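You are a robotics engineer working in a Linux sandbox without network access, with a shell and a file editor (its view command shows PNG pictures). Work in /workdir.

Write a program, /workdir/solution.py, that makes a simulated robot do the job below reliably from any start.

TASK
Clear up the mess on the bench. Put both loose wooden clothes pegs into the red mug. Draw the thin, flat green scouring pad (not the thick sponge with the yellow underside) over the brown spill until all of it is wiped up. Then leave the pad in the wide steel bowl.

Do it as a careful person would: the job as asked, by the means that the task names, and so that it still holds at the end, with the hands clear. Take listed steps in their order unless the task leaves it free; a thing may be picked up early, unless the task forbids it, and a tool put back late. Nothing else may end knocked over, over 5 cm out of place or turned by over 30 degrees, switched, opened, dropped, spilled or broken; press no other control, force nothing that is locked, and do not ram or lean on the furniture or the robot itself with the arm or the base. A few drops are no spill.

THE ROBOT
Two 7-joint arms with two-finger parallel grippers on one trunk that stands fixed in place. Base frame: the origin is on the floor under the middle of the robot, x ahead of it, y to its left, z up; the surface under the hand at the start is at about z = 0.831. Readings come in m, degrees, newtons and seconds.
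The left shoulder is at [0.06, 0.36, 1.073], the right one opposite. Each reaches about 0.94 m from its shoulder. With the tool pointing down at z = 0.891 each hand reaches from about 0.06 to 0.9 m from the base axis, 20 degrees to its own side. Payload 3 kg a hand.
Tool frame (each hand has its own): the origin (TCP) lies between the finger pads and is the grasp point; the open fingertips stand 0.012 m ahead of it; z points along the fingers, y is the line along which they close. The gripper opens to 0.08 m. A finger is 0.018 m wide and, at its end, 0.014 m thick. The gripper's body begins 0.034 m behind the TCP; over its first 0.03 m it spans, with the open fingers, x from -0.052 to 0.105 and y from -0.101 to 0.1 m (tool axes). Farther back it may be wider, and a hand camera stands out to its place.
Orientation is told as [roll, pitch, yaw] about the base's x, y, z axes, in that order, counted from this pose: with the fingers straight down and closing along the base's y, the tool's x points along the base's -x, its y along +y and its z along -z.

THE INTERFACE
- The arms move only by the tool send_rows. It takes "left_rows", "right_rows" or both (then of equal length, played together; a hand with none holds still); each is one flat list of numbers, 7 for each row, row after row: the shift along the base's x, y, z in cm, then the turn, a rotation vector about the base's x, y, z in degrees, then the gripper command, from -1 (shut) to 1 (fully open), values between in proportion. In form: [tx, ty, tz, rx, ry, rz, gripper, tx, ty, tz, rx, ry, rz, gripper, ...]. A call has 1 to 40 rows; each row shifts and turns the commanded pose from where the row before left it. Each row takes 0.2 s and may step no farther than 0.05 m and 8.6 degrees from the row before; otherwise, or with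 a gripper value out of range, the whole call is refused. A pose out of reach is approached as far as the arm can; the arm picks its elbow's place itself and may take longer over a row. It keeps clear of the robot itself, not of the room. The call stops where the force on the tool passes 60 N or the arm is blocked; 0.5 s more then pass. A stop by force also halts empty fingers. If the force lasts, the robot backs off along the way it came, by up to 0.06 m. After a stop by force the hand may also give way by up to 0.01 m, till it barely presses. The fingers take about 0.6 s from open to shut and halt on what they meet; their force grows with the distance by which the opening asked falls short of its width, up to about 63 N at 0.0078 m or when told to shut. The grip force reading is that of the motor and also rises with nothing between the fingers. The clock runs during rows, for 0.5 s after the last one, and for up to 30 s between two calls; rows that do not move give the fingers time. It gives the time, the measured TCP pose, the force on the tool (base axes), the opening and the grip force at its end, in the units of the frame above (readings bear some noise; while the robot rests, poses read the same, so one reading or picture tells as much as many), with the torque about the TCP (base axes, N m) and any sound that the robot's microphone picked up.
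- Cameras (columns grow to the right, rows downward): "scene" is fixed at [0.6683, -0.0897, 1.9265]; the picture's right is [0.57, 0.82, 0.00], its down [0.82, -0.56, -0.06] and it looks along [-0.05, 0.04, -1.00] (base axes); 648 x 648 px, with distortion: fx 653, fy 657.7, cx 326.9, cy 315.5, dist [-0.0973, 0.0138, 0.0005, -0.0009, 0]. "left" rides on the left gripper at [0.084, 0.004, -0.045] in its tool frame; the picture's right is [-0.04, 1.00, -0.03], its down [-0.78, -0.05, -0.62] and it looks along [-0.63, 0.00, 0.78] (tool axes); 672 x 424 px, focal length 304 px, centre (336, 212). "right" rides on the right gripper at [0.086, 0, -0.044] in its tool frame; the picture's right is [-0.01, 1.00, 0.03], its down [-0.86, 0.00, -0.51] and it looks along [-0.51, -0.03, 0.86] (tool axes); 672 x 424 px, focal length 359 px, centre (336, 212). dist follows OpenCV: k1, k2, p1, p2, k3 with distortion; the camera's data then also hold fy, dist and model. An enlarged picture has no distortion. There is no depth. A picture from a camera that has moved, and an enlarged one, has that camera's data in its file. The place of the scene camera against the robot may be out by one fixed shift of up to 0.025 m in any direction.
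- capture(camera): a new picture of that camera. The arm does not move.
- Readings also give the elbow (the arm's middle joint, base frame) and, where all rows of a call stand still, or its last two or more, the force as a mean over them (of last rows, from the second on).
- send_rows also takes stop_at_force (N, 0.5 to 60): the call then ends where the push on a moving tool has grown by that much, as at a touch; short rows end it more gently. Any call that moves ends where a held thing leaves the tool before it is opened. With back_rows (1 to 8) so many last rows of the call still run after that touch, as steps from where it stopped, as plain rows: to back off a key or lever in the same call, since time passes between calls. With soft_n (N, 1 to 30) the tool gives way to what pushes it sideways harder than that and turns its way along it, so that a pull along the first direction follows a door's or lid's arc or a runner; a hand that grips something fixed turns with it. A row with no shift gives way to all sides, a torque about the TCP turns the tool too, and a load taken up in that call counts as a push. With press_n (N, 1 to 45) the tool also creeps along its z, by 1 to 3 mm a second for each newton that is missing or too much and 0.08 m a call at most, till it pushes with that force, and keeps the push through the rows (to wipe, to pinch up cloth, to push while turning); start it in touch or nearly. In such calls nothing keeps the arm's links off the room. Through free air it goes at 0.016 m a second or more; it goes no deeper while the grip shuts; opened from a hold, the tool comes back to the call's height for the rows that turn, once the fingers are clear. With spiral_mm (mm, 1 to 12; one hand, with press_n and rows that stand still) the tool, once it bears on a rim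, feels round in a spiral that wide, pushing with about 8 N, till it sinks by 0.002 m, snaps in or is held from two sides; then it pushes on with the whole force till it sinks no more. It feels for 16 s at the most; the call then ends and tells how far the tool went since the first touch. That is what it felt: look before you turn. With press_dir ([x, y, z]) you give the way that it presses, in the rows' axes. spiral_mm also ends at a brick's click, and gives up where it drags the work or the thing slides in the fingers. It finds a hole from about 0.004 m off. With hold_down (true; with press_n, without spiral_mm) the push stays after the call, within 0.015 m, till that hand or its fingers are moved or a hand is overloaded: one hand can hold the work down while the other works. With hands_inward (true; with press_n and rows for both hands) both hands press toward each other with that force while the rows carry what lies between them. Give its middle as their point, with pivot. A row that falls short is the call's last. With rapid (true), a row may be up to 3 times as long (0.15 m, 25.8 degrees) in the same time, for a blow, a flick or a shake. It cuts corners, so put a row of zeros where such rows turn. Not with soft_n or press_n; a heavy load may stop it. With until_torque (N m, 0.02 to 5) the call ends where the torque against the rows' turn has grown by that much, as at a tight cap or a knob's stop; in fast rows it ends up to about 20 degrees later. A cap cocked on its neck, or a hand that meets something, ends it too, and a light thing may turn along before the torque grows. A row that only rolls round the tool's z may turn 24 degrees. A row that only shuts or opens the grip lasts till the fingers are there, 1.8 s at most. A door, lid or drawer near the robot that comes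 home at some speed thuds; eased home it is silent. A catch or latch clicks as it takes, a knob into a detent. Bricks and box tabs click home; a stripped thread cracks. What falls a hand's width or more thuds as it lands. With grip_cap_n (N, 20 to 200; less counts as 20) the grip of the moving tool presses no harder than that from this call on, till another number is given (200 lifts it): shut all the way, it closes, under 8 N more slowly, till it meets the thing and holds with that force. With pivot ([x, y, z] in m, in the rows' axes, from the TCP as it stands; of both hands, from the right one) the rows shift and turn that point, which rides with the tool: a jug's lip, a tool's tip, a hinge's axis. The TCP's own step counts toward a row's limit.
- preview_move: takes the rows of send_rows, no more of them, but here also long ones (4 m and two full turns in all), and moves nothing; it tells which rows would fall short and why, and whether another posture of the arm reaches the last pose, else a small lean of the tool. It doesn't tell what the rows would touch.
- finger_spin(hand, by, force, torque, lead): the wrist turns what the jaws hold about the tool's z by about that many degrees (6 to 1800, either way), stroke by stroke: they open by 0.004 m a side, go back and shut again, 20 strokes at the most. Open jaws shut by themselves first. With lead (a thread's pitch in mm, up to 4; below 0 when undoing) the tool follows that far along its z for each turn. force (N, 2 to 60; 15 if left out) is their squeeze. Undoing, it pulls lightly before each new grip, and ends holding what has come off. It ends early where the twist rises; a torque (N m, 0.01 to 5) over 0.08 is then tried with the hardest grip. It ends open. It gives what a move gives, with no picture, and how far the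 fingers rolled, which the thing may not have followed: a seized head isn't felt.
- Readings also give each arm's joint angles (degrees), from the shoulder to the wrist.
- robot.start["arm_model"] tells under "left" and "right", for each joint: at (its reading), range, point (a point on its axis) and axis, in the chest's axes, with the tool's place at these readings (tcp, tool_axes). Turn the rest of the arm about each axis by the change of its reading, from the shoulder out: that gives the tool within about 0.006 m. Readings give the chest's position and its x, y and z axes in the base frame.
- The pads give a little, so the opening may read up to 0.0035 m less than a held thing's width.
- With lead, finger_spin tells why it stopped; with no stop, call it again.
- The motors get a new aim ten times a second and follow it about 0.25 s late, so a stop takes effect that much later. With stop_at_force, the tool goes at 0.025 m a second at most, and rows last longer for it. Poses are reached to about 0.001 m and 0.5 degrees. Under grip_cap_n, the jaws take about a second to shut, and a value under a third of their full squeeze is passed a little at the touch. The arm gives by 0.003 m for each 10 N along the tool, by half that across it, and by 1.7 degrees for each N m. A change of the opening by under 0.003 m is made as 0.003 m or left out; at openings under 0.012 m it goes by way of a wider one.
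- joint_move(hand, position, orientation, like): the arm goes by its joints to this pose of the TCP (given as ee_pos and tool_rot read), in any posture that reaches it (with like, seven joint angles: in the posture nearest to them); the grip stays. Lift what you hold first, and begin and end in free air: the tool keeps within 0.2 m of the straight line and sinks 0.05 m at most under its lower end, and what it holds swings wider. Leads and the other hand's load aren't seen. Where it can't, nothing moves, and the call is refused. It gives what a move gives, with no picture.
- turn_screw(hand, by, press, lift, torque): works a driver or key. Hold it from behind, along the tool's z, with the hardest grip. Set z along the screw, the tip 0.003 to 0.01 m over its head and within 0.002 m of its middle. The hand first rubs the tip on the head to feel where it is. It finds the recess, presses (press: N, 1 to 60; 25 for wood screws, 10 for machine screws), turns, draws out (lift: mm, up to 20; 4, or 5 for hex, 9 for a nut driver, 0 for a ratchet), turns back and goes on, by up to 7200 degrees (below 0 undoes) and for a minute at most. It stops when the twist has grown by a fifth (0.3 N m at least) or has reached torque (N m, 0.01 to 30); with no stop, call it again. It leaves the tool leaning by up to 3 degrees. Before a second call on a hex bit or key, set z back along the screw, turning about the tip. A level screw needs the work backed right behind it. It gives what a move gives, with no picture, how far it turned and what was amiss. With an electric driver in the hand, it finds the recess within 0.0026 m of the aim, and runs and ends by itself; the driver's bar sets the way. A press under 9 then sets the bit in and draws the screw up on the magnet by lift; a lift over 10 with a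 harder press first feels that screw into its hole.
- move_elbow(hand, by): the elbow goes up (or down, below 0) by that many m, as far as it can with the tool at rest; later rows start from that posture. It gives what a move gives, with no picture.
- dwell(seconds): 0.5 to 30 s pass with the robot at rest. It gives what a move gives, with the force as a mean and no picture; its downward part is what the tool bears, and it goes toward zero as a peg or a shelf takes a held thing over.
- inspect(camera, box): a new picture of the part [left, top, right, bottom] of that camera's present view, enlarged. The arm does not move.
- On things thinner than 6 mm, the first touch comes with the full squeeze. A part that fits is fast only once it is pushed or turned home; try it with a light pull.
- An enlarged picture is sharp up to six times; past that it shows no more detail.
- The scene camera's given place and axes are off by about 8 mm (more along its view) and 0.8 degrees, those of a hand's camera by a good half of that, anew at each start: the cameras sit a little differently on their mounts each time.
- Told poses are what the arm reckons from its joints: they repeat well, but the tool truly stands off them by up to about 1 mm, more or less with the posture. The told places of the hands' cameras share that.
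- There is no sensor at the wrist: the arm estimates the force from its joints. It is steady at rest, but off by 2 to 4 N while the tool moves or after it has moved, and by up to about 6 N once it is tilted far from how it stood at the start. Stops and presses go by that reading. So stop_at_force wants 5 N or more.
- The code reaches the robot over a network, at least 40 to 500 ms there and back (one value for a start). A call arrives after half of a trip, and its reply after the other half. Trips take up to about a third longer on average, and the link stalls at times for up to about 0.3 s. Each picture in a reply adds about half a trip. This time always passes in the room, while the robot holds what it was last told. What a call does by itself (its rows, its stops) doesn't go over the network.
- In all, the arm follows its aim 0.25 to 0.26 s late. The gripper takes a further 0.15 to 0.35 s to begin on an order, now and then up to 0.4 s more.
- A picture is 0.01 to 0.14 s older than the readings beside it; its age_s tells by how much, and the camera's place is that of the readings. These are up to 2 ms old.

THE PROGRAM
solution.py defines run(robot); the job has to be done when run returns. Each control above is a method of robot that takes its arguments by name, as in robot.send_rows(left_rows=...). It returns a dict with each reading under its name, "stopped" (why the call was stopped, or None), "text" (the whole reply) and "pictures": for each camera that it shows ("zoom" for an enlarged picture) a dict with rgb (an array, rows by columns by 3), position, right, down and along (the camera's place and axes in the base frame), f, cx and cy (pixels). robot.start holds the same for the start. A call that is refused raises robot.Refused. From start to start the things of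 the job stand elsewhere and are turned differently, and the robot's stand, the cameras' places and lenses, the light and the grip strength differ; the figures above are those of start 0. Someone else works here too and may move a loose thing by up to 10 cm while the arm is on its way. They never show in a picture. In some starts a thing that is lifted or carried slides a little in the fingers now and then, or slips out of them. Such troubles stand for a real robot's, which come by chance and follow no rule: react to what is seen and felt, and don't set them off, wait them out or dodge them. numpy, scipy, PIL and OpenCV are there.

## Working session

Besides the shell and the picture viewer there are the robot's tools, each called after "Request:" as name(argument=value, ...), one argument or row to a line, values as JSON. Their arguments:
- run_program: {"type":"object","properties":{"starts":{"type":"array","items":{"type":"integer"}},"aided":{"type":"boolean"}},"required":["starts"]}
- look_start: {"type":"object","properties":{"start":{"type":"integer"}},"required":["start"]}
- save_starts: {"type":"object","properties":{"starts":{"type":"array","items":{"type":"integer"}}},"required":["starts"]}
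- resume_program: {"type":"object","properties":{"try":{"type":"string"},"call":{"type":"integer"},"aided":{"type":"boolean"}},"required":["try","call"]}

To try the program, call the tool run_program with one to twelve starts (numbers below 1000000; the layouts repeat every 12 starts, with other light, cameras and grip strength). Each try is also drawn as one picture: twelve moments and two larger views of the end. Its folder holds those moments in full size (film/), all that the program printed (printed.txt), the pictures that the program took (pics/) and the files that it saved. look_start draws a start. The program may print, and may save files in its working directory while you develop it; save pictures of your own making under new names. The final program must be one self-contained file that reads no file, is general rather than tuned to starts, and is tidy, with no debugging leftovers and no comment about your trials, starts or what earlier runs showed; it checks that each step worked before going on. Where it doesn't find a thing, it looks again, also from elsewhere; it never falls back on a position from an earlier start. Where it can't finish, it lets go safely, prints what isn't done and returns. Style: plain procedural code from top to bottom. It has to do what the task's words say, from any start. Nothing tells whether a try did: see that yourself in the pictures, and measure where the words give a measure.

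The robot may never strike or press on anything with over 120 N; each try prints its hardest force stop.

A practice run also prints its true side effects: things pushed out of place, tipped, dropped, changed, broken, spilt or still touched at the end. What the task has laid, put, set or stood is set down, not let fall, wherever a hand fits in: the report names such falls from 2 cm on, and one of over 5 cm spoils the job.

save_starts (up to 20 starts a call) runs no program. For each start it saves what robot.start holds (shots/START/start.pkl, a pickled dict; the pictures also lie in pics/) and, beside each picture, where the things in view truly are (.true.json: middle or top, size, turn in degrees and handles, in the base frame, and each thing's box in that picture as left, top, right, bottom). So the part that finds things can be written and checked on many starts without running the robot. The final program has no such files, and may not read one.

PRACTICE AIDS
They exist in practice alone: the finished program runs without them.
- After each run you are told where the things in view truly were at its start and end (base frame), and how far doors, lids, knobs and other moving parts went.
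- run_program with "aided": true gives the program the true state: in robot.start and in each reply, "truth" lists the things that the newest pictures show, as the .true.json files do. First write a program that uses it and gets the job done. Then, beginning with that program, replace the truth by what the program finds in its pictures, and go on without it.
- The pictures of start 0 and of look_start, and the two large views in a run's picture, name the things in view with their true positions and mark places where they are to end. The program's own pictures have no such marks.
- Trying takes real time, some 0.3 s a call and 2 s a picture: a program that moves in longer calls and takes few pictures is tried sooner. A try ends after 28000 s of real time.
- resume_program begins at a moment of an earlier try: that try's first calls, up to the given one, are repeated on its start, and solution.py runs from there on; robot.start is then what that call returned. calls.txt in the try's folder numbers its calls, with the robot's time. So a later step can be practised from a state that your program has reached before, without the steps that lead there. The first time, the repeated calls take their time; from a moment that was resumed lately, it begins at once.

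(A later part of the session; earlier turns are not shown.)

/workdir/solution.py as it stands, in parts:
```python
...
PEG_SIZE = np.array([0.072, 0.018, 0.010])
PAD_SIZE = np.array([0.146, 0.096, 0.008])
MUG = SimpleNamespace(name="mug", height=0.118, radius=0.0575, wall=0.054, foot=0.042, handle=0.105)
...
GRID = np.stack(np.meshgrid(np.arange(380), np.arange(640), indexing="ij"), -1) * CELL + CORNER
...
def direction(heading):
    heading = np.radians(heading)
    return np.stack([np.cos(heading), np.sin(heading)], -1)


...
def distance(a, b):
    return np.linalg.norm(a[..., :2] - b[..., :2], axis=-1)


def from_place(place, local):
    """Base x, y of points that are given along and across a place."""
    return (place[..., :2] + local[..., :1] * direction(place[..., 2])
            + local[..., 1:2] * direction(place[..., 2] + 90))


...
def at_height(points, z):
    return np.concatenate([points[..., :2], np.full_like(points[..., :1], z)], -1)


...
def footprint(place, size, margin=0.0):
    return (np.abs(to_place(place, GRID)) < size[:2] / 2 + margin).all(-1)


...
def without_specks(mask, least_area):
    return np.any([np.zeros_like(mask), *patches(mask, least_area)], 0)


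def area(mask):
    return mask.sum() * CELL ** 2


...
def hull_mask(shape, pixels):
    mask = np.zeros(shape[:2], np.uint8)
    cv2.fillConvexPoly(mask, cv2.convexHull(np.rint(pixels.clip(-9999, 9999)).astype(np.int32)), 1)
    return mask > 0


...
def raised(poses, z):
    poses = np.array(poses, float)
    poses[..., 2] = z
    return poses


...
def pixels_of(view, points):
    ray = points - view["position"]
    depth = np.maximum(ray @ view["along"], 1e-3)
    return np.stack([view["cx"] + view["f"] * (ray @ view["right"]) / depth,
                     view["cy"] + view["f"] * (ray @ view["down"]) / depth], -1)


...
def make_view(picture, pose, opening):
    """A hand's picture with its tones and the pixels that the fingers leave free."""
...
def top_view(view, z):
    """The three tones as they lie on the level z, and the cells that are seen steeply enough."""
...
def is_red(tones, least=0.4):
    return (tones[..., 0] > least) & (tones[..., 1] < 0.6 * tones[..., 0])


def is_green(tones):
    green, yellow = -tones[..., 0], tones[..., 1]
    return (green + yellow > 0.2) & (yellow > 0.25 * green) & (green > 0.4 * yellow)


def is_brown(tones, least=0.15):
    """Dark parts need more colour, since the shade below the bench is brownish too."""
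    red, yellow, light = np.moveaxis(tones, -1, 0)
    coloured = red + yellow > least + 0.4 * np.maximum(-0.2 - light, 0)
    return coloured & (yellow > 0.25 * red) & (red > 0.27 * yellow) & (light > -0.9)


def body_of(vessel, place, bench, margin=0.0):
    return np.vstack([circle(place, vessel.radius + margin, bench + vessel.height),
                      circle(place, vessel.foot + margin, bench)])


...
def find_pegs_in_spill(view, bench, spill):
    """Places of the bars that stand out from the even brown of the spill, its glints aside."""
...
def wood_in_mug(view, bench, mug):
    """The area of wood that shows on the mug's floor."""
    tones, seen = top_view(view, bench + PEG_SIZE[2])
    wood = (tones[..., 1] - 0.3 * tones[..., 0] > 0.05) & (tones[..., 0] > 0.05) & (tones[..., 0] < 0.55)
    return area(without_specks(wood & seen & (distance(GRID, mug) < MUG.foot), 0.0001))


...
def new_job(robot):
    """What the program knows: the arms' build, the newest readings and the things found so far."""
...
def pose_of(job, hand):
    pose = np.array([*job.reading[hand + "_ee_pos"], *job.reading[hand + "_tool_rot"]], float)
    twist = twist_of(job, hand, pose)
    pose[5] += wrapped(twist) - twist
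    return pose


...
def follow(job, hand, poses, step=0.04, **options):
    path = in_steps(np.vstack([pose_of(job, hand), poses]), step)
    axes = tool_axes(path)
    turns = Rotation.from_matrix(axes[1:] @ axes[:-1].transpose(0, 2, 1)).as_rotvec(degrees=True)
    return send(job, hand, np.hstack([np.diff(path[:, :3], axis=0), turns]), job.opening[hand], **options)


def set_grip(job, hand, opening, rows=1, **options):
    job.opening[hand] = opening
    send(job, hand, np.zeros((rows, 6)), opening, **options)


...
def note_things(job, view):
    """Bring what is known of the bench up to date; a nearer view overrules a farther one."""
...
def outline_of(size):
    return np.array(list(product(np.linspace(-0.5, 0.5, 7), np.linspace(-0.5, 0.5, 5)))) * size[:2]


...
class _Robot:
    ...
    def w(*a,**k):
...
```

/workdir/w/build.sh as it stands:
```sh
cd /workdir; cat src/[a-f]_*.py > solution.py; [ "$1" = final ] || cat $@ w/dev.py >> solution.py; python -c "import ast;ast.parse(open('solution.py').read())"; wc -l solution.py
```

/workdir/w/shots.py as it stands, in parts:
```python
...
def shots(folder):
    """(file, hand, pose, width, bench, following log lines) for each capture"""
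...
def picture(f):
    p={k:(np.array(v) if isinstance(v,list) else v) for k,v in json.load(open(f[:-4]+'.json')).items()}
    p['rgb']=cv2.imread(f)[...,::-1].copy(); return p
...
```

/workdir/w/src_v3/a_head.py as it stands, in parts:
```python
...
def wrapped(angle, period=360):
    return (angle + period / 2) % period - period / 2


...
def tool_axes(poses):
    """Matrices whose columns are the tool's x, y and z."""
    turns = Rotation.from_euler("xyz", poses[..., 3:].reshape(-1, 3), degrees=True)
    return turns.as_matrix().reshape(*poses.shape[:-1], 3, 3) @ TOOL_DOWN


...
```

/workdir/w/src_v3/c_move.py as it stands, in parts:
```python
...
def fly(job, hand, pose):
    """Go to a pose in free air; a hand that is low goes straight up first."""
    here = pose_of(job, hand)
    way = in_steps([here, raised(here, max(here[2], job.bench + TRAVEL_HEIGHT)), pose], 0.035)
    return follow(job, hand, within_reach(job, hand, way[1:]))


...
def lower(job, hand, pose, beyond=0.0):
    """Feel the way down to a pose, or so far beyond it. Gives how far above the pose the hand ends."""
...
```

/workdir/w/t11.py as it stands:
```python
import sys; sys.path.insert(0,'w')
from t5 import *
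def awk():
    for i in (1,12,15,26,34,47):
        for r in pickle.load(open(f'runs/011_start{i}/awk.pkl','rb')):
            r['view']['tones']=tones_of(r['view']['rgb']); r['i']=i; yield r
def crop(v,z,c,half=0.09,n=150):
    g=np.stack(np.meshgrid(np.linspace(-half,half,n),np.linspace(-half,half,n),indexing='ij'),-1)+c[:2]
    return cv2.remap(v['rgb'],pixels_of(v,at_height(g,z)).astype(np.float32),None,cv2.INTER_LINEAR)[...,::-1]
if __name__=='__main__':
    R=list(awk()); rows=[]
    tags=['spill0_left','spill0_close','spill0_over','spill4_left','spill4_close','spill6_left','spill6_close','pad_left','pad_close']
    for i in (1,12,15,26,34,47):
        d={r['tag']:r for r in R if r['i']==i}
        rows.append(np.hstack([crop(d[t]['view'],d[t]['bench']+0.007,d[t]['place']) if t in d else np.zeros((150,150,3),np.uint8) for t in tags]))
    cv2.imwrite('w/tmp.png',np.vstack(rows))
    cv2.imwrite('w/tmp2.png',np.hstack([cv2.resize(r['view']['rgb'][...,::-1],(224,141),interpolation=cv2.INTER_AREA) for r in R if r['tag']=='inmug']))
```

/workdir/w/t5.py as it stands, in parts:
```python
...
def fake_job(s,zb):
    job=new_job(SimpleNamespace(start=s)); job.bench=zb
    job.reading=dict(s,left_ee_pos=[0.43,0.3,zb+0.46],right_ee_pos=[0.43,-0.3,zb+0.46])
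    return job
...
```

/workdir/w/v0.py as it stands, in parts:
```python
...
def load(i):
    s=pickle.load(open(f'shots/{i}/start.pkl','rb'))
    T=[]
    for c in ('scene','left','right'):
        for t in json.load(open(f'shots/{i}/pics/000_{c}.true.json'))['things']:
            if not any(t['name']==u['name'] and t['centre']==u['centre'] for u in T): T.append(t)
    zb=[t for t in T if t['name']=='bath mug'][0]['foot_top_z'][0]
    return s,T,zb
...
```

View /workdir/w/tmp.png

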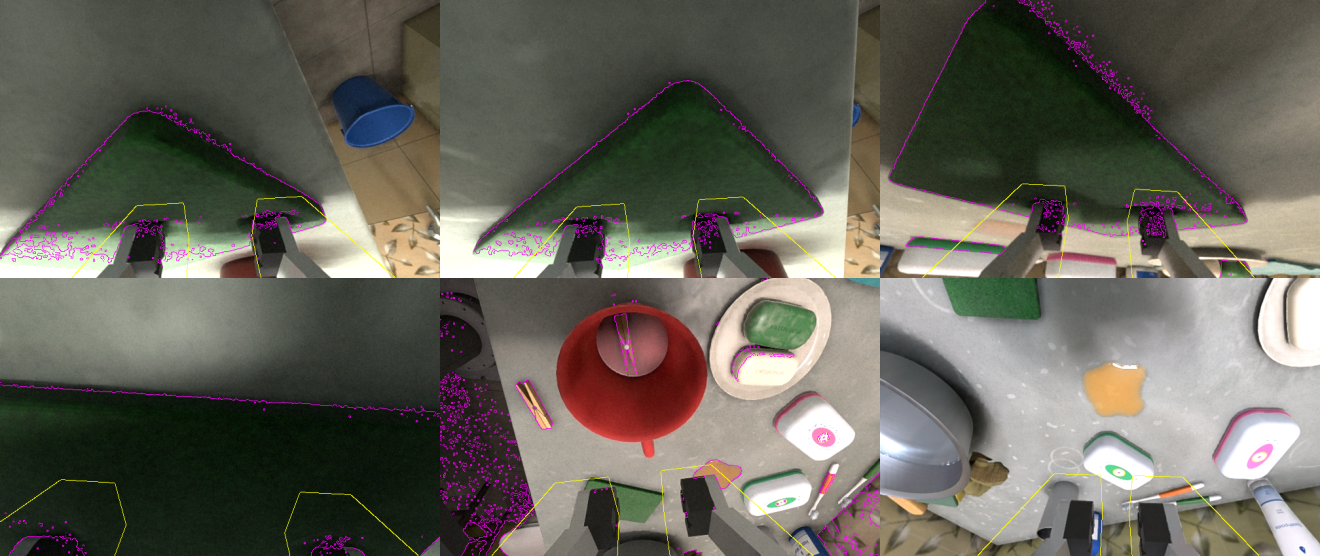

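```bash
cd /workdir && sed -n '38,47p' runs/012_start66/calls.txt | cut -c1-200; cat > w/x_slip.py <<'EOF'


def run(robot):
    job = new_job(robot); job.bench = 0.8293; hand = "right"
    set_grip(job, hand, 0.0, grip_cap_n=20)
    here = pose_of(job, hand)
    print(follow(job, hand, raised(here, job.bench + 0.18), 0.035), job.reading["right_width"])
    r = robot.capture(camera=hand)
    print([(t["name"], t["centre"]) for t in r["truth"] if "clothes" in t["name"]])
EOF
cp solution.py w/solution_v3_dev.py; sh w/build.sh w/x_slip.py
```

```text
38 91.0 s send_rows
39 92.3 s send_rows
40 98.3 s send_rows
41 101.0 s send_rows
42 102.0 s send_rows
43 104.5 s send_rows
44 106.2 s send_rows
45 106.5 s capture
46 109.9 s send_rows
47 110.3 s capture
1184 solution.py
```

Request:
resume_program(
  try="012_start66",
  call=42,
  aided=true,
)

```text
start 66: the program ran to its end; ended at 109 s after 3 calls; force stops 0; side effects: peg is still touched; peg/arm is still touched; scourer was laid on the spill, not wiped over it; picture: runs/013_start66/film.png
truly, at the start (base frame, m): clothes peg middle [0.747, 0.011, 0.834], turned 82.0 degrees; bath mug middle [0.538, 0.234, 0.888], turned 24.0 degrees; clothes peg middle [0.556, 0.106, 0.834], turned 167.0 degrees; scouring pad middle [0.609, -0.02, 0.833]; steel bowl middle [0.716, -0.278, 0.875], turned -178.0 degrees; soap box lid middle [0.625, 0.511, 0.843], turned -161.0 degrees; peg jaw middle [0.55, 0.102, 0.834], turned to -0.0 degrees (shut 0.0, open 14.0); bar of soap middle [0.806, 0.31, 0.846], turned 180.0 degrees; bar of soap middle [0.812, 0.258, 0.846], turned -175.0 degrees; peg jaw middle [0.742, 0.016, 0.834], turned to -0.0 degrees (shut 0.0, open 14.0); soap saucer middle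 [0.809, 0.284, 0.836], turned -178.0 degrees; khaki wiping cloth middle [0.875, -0.295, 0.801], its own corners [[0.838, -0.215, 0.714], [0.863, -0.339, 0.703], [0.9, -0.384, 0.829], [0.901, -0.253, 0.829]], 18% lying open
truly, at the end (base frame, m): clothes peg middle [0.563, 0.244, 0.837], turned 75.0 degrees; bath mug middle [0.538, 0.233, 0.888], turned 24.0 degrees; clothes peg middle [0.557, 0.108, 0.995], turned 139.0 degrees; scouring pad middle [0.609, -0.02, 0.833]; steel bowl middle [0.716, -0.278, 0.875], turned -178.0 degrees; peg jaw middle [0.55, 0.107, 0.994], turned to 0.7 degrees (shut 0.0, open 14.0); peg jaw middle [0.563, 0.248, 0.843], turned to -0.0 degrees (shut 0.0, open 14.0); bar of soap middle [0.812, 0.258, 0.846], turned -175.0 degrees; soap saucer middle [0.809, 0.284, 0.836], turned -178.0 degrees; bar of soap middle [0.806, 0.31, 0.846], turned 180.0 degrees; soap box lid middle [0.954, -0.019, 0.855], turned -153.0 degrees; soap box lid middle [0.625, 0.511, 0.843], turned -161.0 degrees; soap box middle [0.954, -0.019, 0.84], turned -153.0 degrees
truly, parts that move: peg jaw turns from 0 (shut) to 14 (open) degrees: -0 at the start, -0 to -0 on the way, -0 at the end; peg jaw turns from 0 (shut) to 14 (open) degrees: -0 at the start, -0 to -0 on the way, -0 at the end; peg jaw turns from 0 (shut) to 14 (open) degrees: -0 at the start, -0 to -0 on the way, -0 at the end; peg jaw turns from 0 (shut) to 14 (open) degrees: -0 at the start, -0 to -0 on the way, -0 at the end; peg jaw turns from 0 (shut) to 14 (open) degrees: -0 at the start, -0 to -0 on the way, -0 at the end; peg jaw turns from 0 (shut) to 14 (open) degrees: -0 at the start, -0 to -0 on the way, -0 at the end; peg jaw turns from 0 (shut) to 14 (open) degrees: -0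 at the start, -0 to -0 on the way, -0 at the end; peg jaw turns from 0 (shut) to 14 (open) degrees: -0 at the start, -0 to -0 on the way, -0 at the end
None 0.012
[('clothes peg', [0.563, 0.244, 0.837]), ('clothes peg', [0.557, 0.108, 0.995])]
```

```bash
cd /workdir && cat > w/x_slip.py <<'EOF'


def run(robot):
    job = new_job(robot); job.bench = 0.8293; hand = "right"
    def peg():
        r = robot.capture(camera=hand)
        t = [t for t in r["truth"] if "clothes" in t["name"] and t["centre"][1] < 0.19]
        return np.array([*t[0]["centre"], t[0]["yaw"]]) if t else None
    def in_hand():
        p, here = peg(), pose_of(job, hand)
        return None if p is None else ((p[:3] - here[:3]) @ tool_axes(here) * 1000).round().tolist()
    set_grip(job, hand, 0.0, grip_cap_n=20)
    here = pose_of(job, hand)
    follow(job, hand, np.array([here + (0, 0, 0.005, 0, 0, 0), here + (0.16, 0, 0.005, 0, 0, 0), here + (0.16, 0, 0, 0, 0, 0)]), 0.01)
    set_grip(job, hand, 0.046)
    for force, pitch in ((20, 26), (20, 0), (50, 26), (50, 0), (20, 26), (20, 0), (50, 26), (50, 0)):
        fly(job, hand, np.array([0.62, 0.05, 1.1, 0, 0, 0]))
        p = peg()
        if p is None or p[2] < 0.8:
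            print("lost"); break
        pose = np.array([p[0], p[1], job.bench + 0.013, 0, pitch, wrapped(p[3] + 10, 180) - 10])
        job.opening[hand] = 0.046
        lower(job, hand, pose, 0.01); here = pose_of(job, hand)
        follow(job, hand, raised(here, here[2] + 0.0015))
        set_grip(job, hand, 0.0, grip_cap_n=force)
        out = [force, pitch, job.reading["right_width"], job.reading["right_grip_force"], in_hand()]
        for z in (0.18, 0.10, 0.18):
            stop = follow(job, hand, raised(here, job.bench + z), 0.035)
            out += [job.reading["right_width"], in_hand()]
            if stop:
                q = peg(); out += ["SLIP at", round(pose_of(job, hand)[2] - job.bench, 3), None if q is None else (q - p).round(3).tolist()]
                break
        else:
            follow(job, hand, raised(here, here[2] + 0.003), 0.02)
        print(out)
        set_grip(job, hand, 0.046)
EOF
sh w/build.sh w/x_slip.py
```

```text
1211 solution.py
```

Request:
resume_program(
  try="012_start66",
  call=42,
  aided=true,
)

```text
start 66: the program ran to its end; ended at 349 s after 139 calls; force stops 0; side effects: scourer was laid on the spill, not wiped over it; the hand isn't clear of peg; picture: runs/014_start66/film.png
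truly, at the start (base frame, m): clothes peg middle [0.747, 0.011, 0.834], turned 82.0 degrees; bath mug middle [0.538, 0.234, 0.888], turned 24.0 degrees; clothes peg middle [0.556, 0.106, 0.834], turned 167.0 degrees; scouring pad middle [0.609, -0.02, 0.833]; steel bowl middle [0.716, -0.278, 0.875], turned -178.0 degrees; soap box lid middle [0.625, 0.511, 0.843], turned -161.0 degrees; peg jaw middle [0.55, 0.102, 0.834], turned to -0.0 degrees (shut 0.0, open 14.0); bar of soap middle [0.806, 0.31, 0.846], turned 180.0 degrees; bar of soap middle [0.812, 0.258, 0.846], turned -175.0 degrees; peg jaw middle [0.742, 0.016, 0.834], turned to -0.0 degrees (shut 0.0, open 14.0); soap saucer middle [0.809, 0.284, 0.836], turned -178.0 degrees; khaki wiping cloth middle [0.875, -0.295, 0.801], its own corners [[0.838, -0.215, 0.714], [0.863, -0.339, 0.703], [0.9, -0.384, 0.829], [0.901, -0.253, 0.829]], 18% lying open
truly, at the end (base frame, m): clothes peg middle [0.563, 0.244, 0.837], turned 75.0 degrees; bath mug middle [0.538, 0.233, 0.888], turned 24.0 degrees; clothes peg middle [0.7, 0.121, 0.834], turned 145.0 degrees; scouring pad middle [0.609, -0.02, 0.833]; steel bowl middle [0.716, -0.278, 0.875], turned -178.0 degrees; peg jaw middle [0.694, 0.12, 0.834], turned to -0.0 degrees (shut 0.0, open 14.0); bar of soap middle [0.812, 0.258, 0.846], turned -175.0 degrees; peg jaw middle [0.563, 0.248, 0.843], turned to -0.0 degrees (shut 0.0, open 14.0); soap saucer middle [0.809, 0.284, 0.836], turned -178.0 degrees; bar of soap middle [0.806, 0.31, 0.846], turned 180.0 degrees; soap box middle [0.954, -0.019, 0.84], turned -153.0 degrees; soap box lid middle [0.954, -0.019, 0.855], turned -153.0 degrees; soap box middle [0.997, 0.193, 0.84], turned -26.0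 degrees; soap box lid middle [0.997, 0.193, 0.855], turned -26.0 degrees; soap box lid middle [0.625, 0.511, 0.843], turned -161.0 degrees; right bench cupboard door middle [0.539, 0.174, 0.472], turned to 0.0 degrees (shut 0.0, open 108.0)
truly, parts that move: peg jaw turns from 0 (shut) to 14 (open) degrees: -0 at the start, -0 to -0 on the way, -0 at the end; peg jaw turns from 0 (shut) to 14 (open) degrees: -0 at the start, -0 to -0 on the way, -0 at the end; peg jaw turns from 0 (shut) to 14 (open) degrees: -0 at the start, -0 to -0 on the way, -0 at the end; right bench cupboard door turns from 0 (shut) to 108 (open) degrees: 0 at the start, 0 to 0 on the way, 0 at the end; peg jaw turns from 0 (shut) to 14 (open) degrees: -0 at the start, -0 to -0 on the way, -0 at the end; peg jaw turns from 0 (shut) to 14 (open) degrees: -0 at the start, -0 to -0 on the way, -0 at the end; peg jaw turns from 0 (shut) to 14 (open) degrees: -0 at the start, -0 to -0 on the way, -0 at the end; peg jaw turns from 0 (shut) to 14 (open) degrees: -0 at the start, -0 to -0 on the way, -0 at the end
[20, 26, 0.0, 36.8, [-24.0, 9.0, 44.0], 0.0, [-47.0, 11.0, 91.0], 0.0, [-44.0, 10.0, 84.0], 0.0, [-44.0, 10.0, 84.0]]
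[20, 0, 0.012, 24.0, [-0.0, 2.0, 8.0], 0.012, [-0.0, 2.0, 7.0], 0.012, [-0.0, 2.0, 7.0], 0.012, [0.0, 1.0, 7.0]]
[50, 26, 0.0, 11.2, [-35.0, 13.0, 59.0], 0.0, [-55.0, 15.0, 100.0], 0.0, [-47.0, 13.0, 83.0], 0.0, [-51.0, 15.0, 91.0]]
[50, 0, 0.0116, 49.8, [0.0, 1.0, 8.0], 0.0116, [0.0, 2.0, 8.0], 0.0116, [-1.0, 1.0, 8.0], 0.0116, [-1.0, 3.0, 8.0]]
[20, 26, 0.0, 14.4, [-42.0, 20.0, 71.0], 0.0, [-56.0, 21.0, 99.0], 0.0, [-47.0, 21.0, 83.0], 0.0, [-55.0, 23.0, 98.0]]
[20, 0, 0.012, 24.2, [-0.0, 2.0, 8.0], 0.012, [1.0, 2.0, 8.0], 0.012, [-0.0, 2.0, 9.0], 0.012, [-1.0, 2.0, 9.0]]
[50, 26, 0.0, 11.3, [-48.0, 26.0, 80.0], 0.0, [-55.0, 26.0, 96.0], 0.0, [-49.0, 26.0, 83.0], 0.0, [-62.0, 28.0, 106.0]]
[50, 0, 0.0116, 48.5, [0.0, 2.0, 9.0], 0.0116, [-0.0, 2.0, 9.0], 0.0116, [-1.0, 2.0, 9.0], 0.0116, [0.0, 1.0, 10.0]]
```

```bash
cd /workdir && cat > w/x_slip.py <<'EOF'


def run(robot):
    job = new_job(robot); job.bench = 0.8293; hand = "right"
    def peg():
        r = robot.capture(camera=hand)
        t = [t for t in r["truth"] if "clothes" in t["name"] and t["centre"][1] < 0.19]
        return np.array([*t[0]["centre"], t[0]["yaw"]]) if t else None
    def in_hand():
        p, here = peg(), pose_of(job, hand)
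        return None if p is None else ((p[:3] - here[:3]) @ tool_axes(here) * 1000).round().astype(int).tolist()
    here = pose_of(job, hand)
    for force in (50, 20, 50, 200):
        set_grip(job, hand, 0.0, grip_cap_n=force)
        out = [force, job.reading["right_width"], job.reading["right_grip_force"], in_hand()]
        for z in (0.008, 0.009, 0.008, 0.009, 0.165, 0.16):
            stop = follow(job, hand, raised(here, here[2] + z), 0.035)
            out += [job.reading["right_width"], in_hand()]
            if stop:
                out += ["SLIP at", round(pose_of(job, hand)[2] - job.bench, 3), peg()]
                break
        print(out)
        if stop: break
        follow(job, hand, here, 0.02)
        set_grip(job, hand, 0.046)
EOF
sh w/build.sh w/x_slip.py
```

```text
1200 solution.py
```

Request:
resume_program(
  try="012_start66",
  call=42,
  aided=true,
)

```text
start 66: the program ran to its end; ended at 175 s after 64 calls; force stops 0; side effects: scourer was laid on the spill, not wiped over it; the hand isn't clear of peg; picture: runs/015_start66/film.png
truly, at the start (base frame, m): clothes peg middle [0.747, 0.011, 0.834], turned 82.0 degrees; bath mug middle [0.538, 0.234, 0.888], turned 24.0 degrees; clothes peg middle [0.556, 0.106, 0.834], turned 167.0 degrees; scouring pad middle [0.609, -0.02, 0.833]; steel bowl middle [0.716, -0.278, 0.875], turned -178.0 degrees; soap box lid middle [0.625, 0.511, 0.843], turned -161.0 degrees; peg jaw middle [0.55, 0.102, 0.834], turned to -0.0 degrees (shut 0.0, open 14.0); bar of soap middle [0.806, 0.31, 0.846], turned 180.0 degrees; bar of soap middle [0.812, 0.258, 0.846], turned -175.0 degrees; peg jaw middle [0.742, 0.016, 0.834], turned to -0.0 degrees (shut 0.0, open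 14.0); soap saucer middle [0.809, 0.284, 0.836], turned -178.0 degrees; khaki wiping cloth middle [0.875, -0.295, 0.801], its own corners [[0.838, -0.215, 0.714], [0.863, -0.339, 0.703], [0.9, -0.384, 0.829], [0.901, -0.253, 0.829]], 18% lying open
truly, at the end (base frame, m): clothes peg middle [0.563, 0.244, 0.837], turned 75.0 degrees; bath mug middle [0.538, 0.233, 0.888], turned 24.0 degrees; clothes peg middle [0.558, 0.107, 0.834], turned 140.0 degrees; scouring pad middle [0.609, -0.02, 0.833]; steel bowl middle [0.716, -0.278, 0.875], turned -178.0 degrees; peg jaw middle [0.551, 0.106, 0.834], turned to -0.0 degrees (shut 0.0, open 14.0); peg jaw middle [0.563, 0.248, 0.843], turned to -0.0 degrees (shut 0.0, open 14.0); bar of soap middle [0.812, 0.258, 0.846], turned -175.0 degrees; soap saucer middle [0.809, 0.284, 0.836], turned -178.0 degrees; bar of soap middle [0.806, 0.31, 0.846], turned 180.0 degrees; right bench cupboard door middle [0.539, 0.174, 0.472], turned to 0.0 degrees (shut 0.0, open 108.0); soap box middle [0.954, -0.019, 0.84], turned -153.0 degrees; soap box lid middle [0.625, 0.511, 0.843], turned -161.0 degrees; soap box lid middle [0.954, -0.019, 0.855], turned -153.0 degrees; soap box middle [0.997, 0.193, 0.84], turned -26.0 degrees; soap box lid middle [0.997, 0.193, 0.855], turned -26.0 degrees
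truly, parts that move: peg jaw turns from 0 (shut) to 14 (open) degrees: -0 at the start, -0 to -0 on the way, -0 at the end; peg jaw turns from 0 (shut) to 14 (open) degrees: -0 at the start, -0 to -0 on the way, -0 at the end; peg jaw turns from 0 (shut) to 14 (open) degrees: -0 at the start, -0 to -0 on the way, -0 at the end; right bench cupboard door turns from 0 (shut) to 108 (open) degrees: 0 at the start, 0 to 0 on the way, 0 at the end; peg jaw turns from 0 (shut) to 14 (open) degrees: 0.6 at the start, 0.6 to 0.6 on the way, 0.6 at the end; peg jaw turns from 0 (shut) to 14 (open) degrees: 0.6 at the start, -0 to 0.6 on the way, -0 at the end; peg jaw turns from 0 (shut) to 14 (open) degrees: 0.6 at the start, 0.6 to 0.6 on the way, 0.6 at the end; peg jaw turns from 0 (shut) to 14 (open) degrees: 0.6 at the start, 0.6 to 0.6 on the way, 0.6 at the end
[50, 0.0116, 48.7, [0, 2, 13], 0.0116, [0, 2, 12], 0.0116, [0, 2, 12], 0.0116, [1, 2, 13], 0.0116, [0, 2, 13], 0.0116, [0, 2, 12], 0.0116, [0, 2, 13]]
[20, 0.012, 18.0, [0, 2, 13], 0.012, [1, 1, 12], 0.012, [1, 1, 13], 0.012, [1, 1, 13], 0.012, [1, 2, 12], 0.012, [-1, 1, 13], 0.012, [-1, 2, 13]]
[50, 0.0116, 50.4, [0, 1, 12], 0.0116, [0, 1, 12], 0.0116, [-1, 1, 12], 0.0116, [0, 2, 11], 0.0116, [-1, 1, 11], 0.0116, [-1, 2, 12], 0.0116, [-1, 2, 12]]
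[200, 0.0112, 63.0, [0, 1, 12], 0.0112, [-1, 2, 12], 0.0112, [-1, 2, 12], 0.0112, [-1, 2, 12], 0.0112, [-1, 2, 12], 0.0112, [0, 1, 11], 0.0112, [-1, 1, 12]]
```

```bash
cd /workdir && cp w/solution_v3_dev.py solution.py; cat > w/t16.py <<'EOF'
import sys; sys.path.insert(0,'w')
from t11 import *
from shots import *
import re
arr=lambda s:np.array([float(x) for x in s.split()])
def fit(v,c,inner,outer):
    a,b=(hull_mask(c.shape,pixels_of(v,p)) for p in (inner,outer)); f=v['free']>0
    return (a&c)[f].sum()/max(1,(a|c&~b)[f].sum())
W=[];P=[];M=[]
for d in sorted(glob.glob('runs/01[02]_*')):
    pad=mug=None; w=[]
    for s in shots(d):
        m=re.findall(r' pad\[(.*?)\]',s['log']); pad=arr(m[-1]) if m else pad
        m=re.findall(r'find_mug\S+ -> \(\[(.*?)\],([0-9.]+)',s['log']); mug=arr(m[-1][0]) if m and float(m[-1][1])>0.45 else mug
        if not re.search('wood_in|iou|in_spill',s['log']): continue
        v=make_view(picture(s['file']),s['pose'],s['width']); b=s['bench']
        if 'wood_in' in s['log']:
            t,seen=top_view(v,b+0.01); fl=seen&(distance(GRID,mug)<MUG.foot); y=t[...,1]-0.3*t[...,0]
            w.append([round(area(without_specks(fl&(y>np.percentile(y[fl],40)+k),0.0001))*1e4) for k in (0.08,0.12)]+[round(wood_in_mug(v,b,mug)*1e4)])
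        if 'iou pad' in s['log']:
            f=lambda p:fit(v,is_green(v['tones']),*(at_height(from_place(p,outline_of(PAD_SIZE+2*m)),b+0.008) for m in(-0.012,0.012)))
            P.append([f(pad)]+[f(pad+(*0.06*direction(h),25)) for h in range(0,360,60)])
        if 'iou mug' in s['log']:
            f=lambda p:fit(v,is_red(v['tones'],0.15),*(body_of(MUG,p,b,m) for m in(-0.008,0.008)))
            M.append([f(mug)]+[f(mug+0.07*direction(h)) for h in range(0,360,60)])
    print(d[-7:],w,end=' ')
for A in (P,M): A=np.array(A); print('\n',np.sort(A[:,0]).round(2),np.percentile(A[:,1:],(50,75,90,100)))
EOF
python w/t16.py; cat > w/t17.py <<'EOF'
import sys; sys.path.insert(0,'w')
from t11 import *
from shots import *
def stats(v,b,spill):
    t,_=top_view(v,b+0.007); out=[]
    for bar in find_pegs_in_spill(v,b,spill):
        f=footprint(bar,PEG_SIZE)&is_brown(t); l=np.median(t[spill],0)
        out.append(np.array([t[f,2].std(),(np.abs(t[f]-l).max(-1)>0.06).mean(),np.percentile(t[f,2],85)-l[2],f.sum()/footprint(bar,PEG_SIZE).sum()]))
    return out
for r in awk():
    if 'spill' in r['tag'] and 'close' in r['tag']: print('T',stats(r['view'],r['bench'],r['spill']))
for d in sorted(glob.glob('runs/012_*')):
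    S=shots(d); job=fake_job(v0.load(0)[0],S[3]['bench'])
    for s in S[2:4]: note_things(job,make_view(picture(s['file']),s['pose'],s['width']))
    s=[s for s in S if abs(s['pose'][4]+5)<0.6 and s['pose'][2]<1.1][0]; v=make_view(picture(s['file']),s['pose'],s['width'])
    a=stats(v,job.bench,job.spill); note_things(job,v); print(d[-2:],a,stats(v,job.bench,job.spill),end='; ')
EOF
python w/t17.py
```

```text
start11 [[10, 7, 5], [18, 14, 12]] _start3 [[10, 9, 6], [20, 18, 15]] _start4 [[13, 10, 6], [21, 19, 14]] _start5 [[9, 8, 7], [17, 16, 15]] start60 [[10, 9, 7], [18, 17, 16]] start61 [[10, 8, 5], [17, 14, 11]] start62 [[8, 8, 7], [18, 16, 16]] start63 [[13, 10, 7], [16, 15, 14]] start64 [[9, 8, 7], [15, 14, 13]] start65 [[8, 8, 6], [17, 16, 13]] start66 [[12, 9, 8], [11, 9, 8]] start67 [[10, 9, 3], [19, 17, 9]] start68 [[12, 11, 8], [18, 17, 14]] start69 [[9, 8, 6], [16, 14, 11]] start70 [[13, 12, 7], [21, 20, 15]] start71 [[8, 8, 7], [16, 15, 14]] 
 [0.62 0.94 0.96 0.96 0.98 0.99 0.99 1.   1.   1.   1.   1.   1.   1.   1.   1.   1.   1.   1.   1.   1.   1.   1.   1.   1.  ] [0.237 0.37  0.549 0.819]

 [0.58 0.63 0.69 0.69 0.74 0.78 0.78 0.8  0.8  0.8  0.84 0.87 0.87 0.96 0.97 0.97 0.97 0.97 0.98 0.98 0.99 0.99 0.99] [0.224 0.298 0.364 0.543]
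T [array([0.31 , 0.994, 0.359, 0.978])]
T [array([0.223, 0.975, 0.426, 0.997])]
T [array([0.127, 0.909, 0.215, 0.981])]
T [array([0.138, 0.959, 0.244, 0.902])]
60 [] []; 61 [] []; 62 [] []; 63 [] []; 64 [] []; 65 [] []; 66 [array([0.079, 0.596, 0.068, 0.867])] [array([0.079, 0.593, 0.068, 0.867])]; 67 [] []; 68 [] []; 69 [] []; 70 [array([ 0.037,  0.626, -0.033,  0.651])] [array([ 0.037,  0.626, -0.031,  0.651])]; 71 [array([0.021, 0.5  , 0.   , 0.786])] [array([0.021, 0.544, 0.   , 0.799])]; 
```

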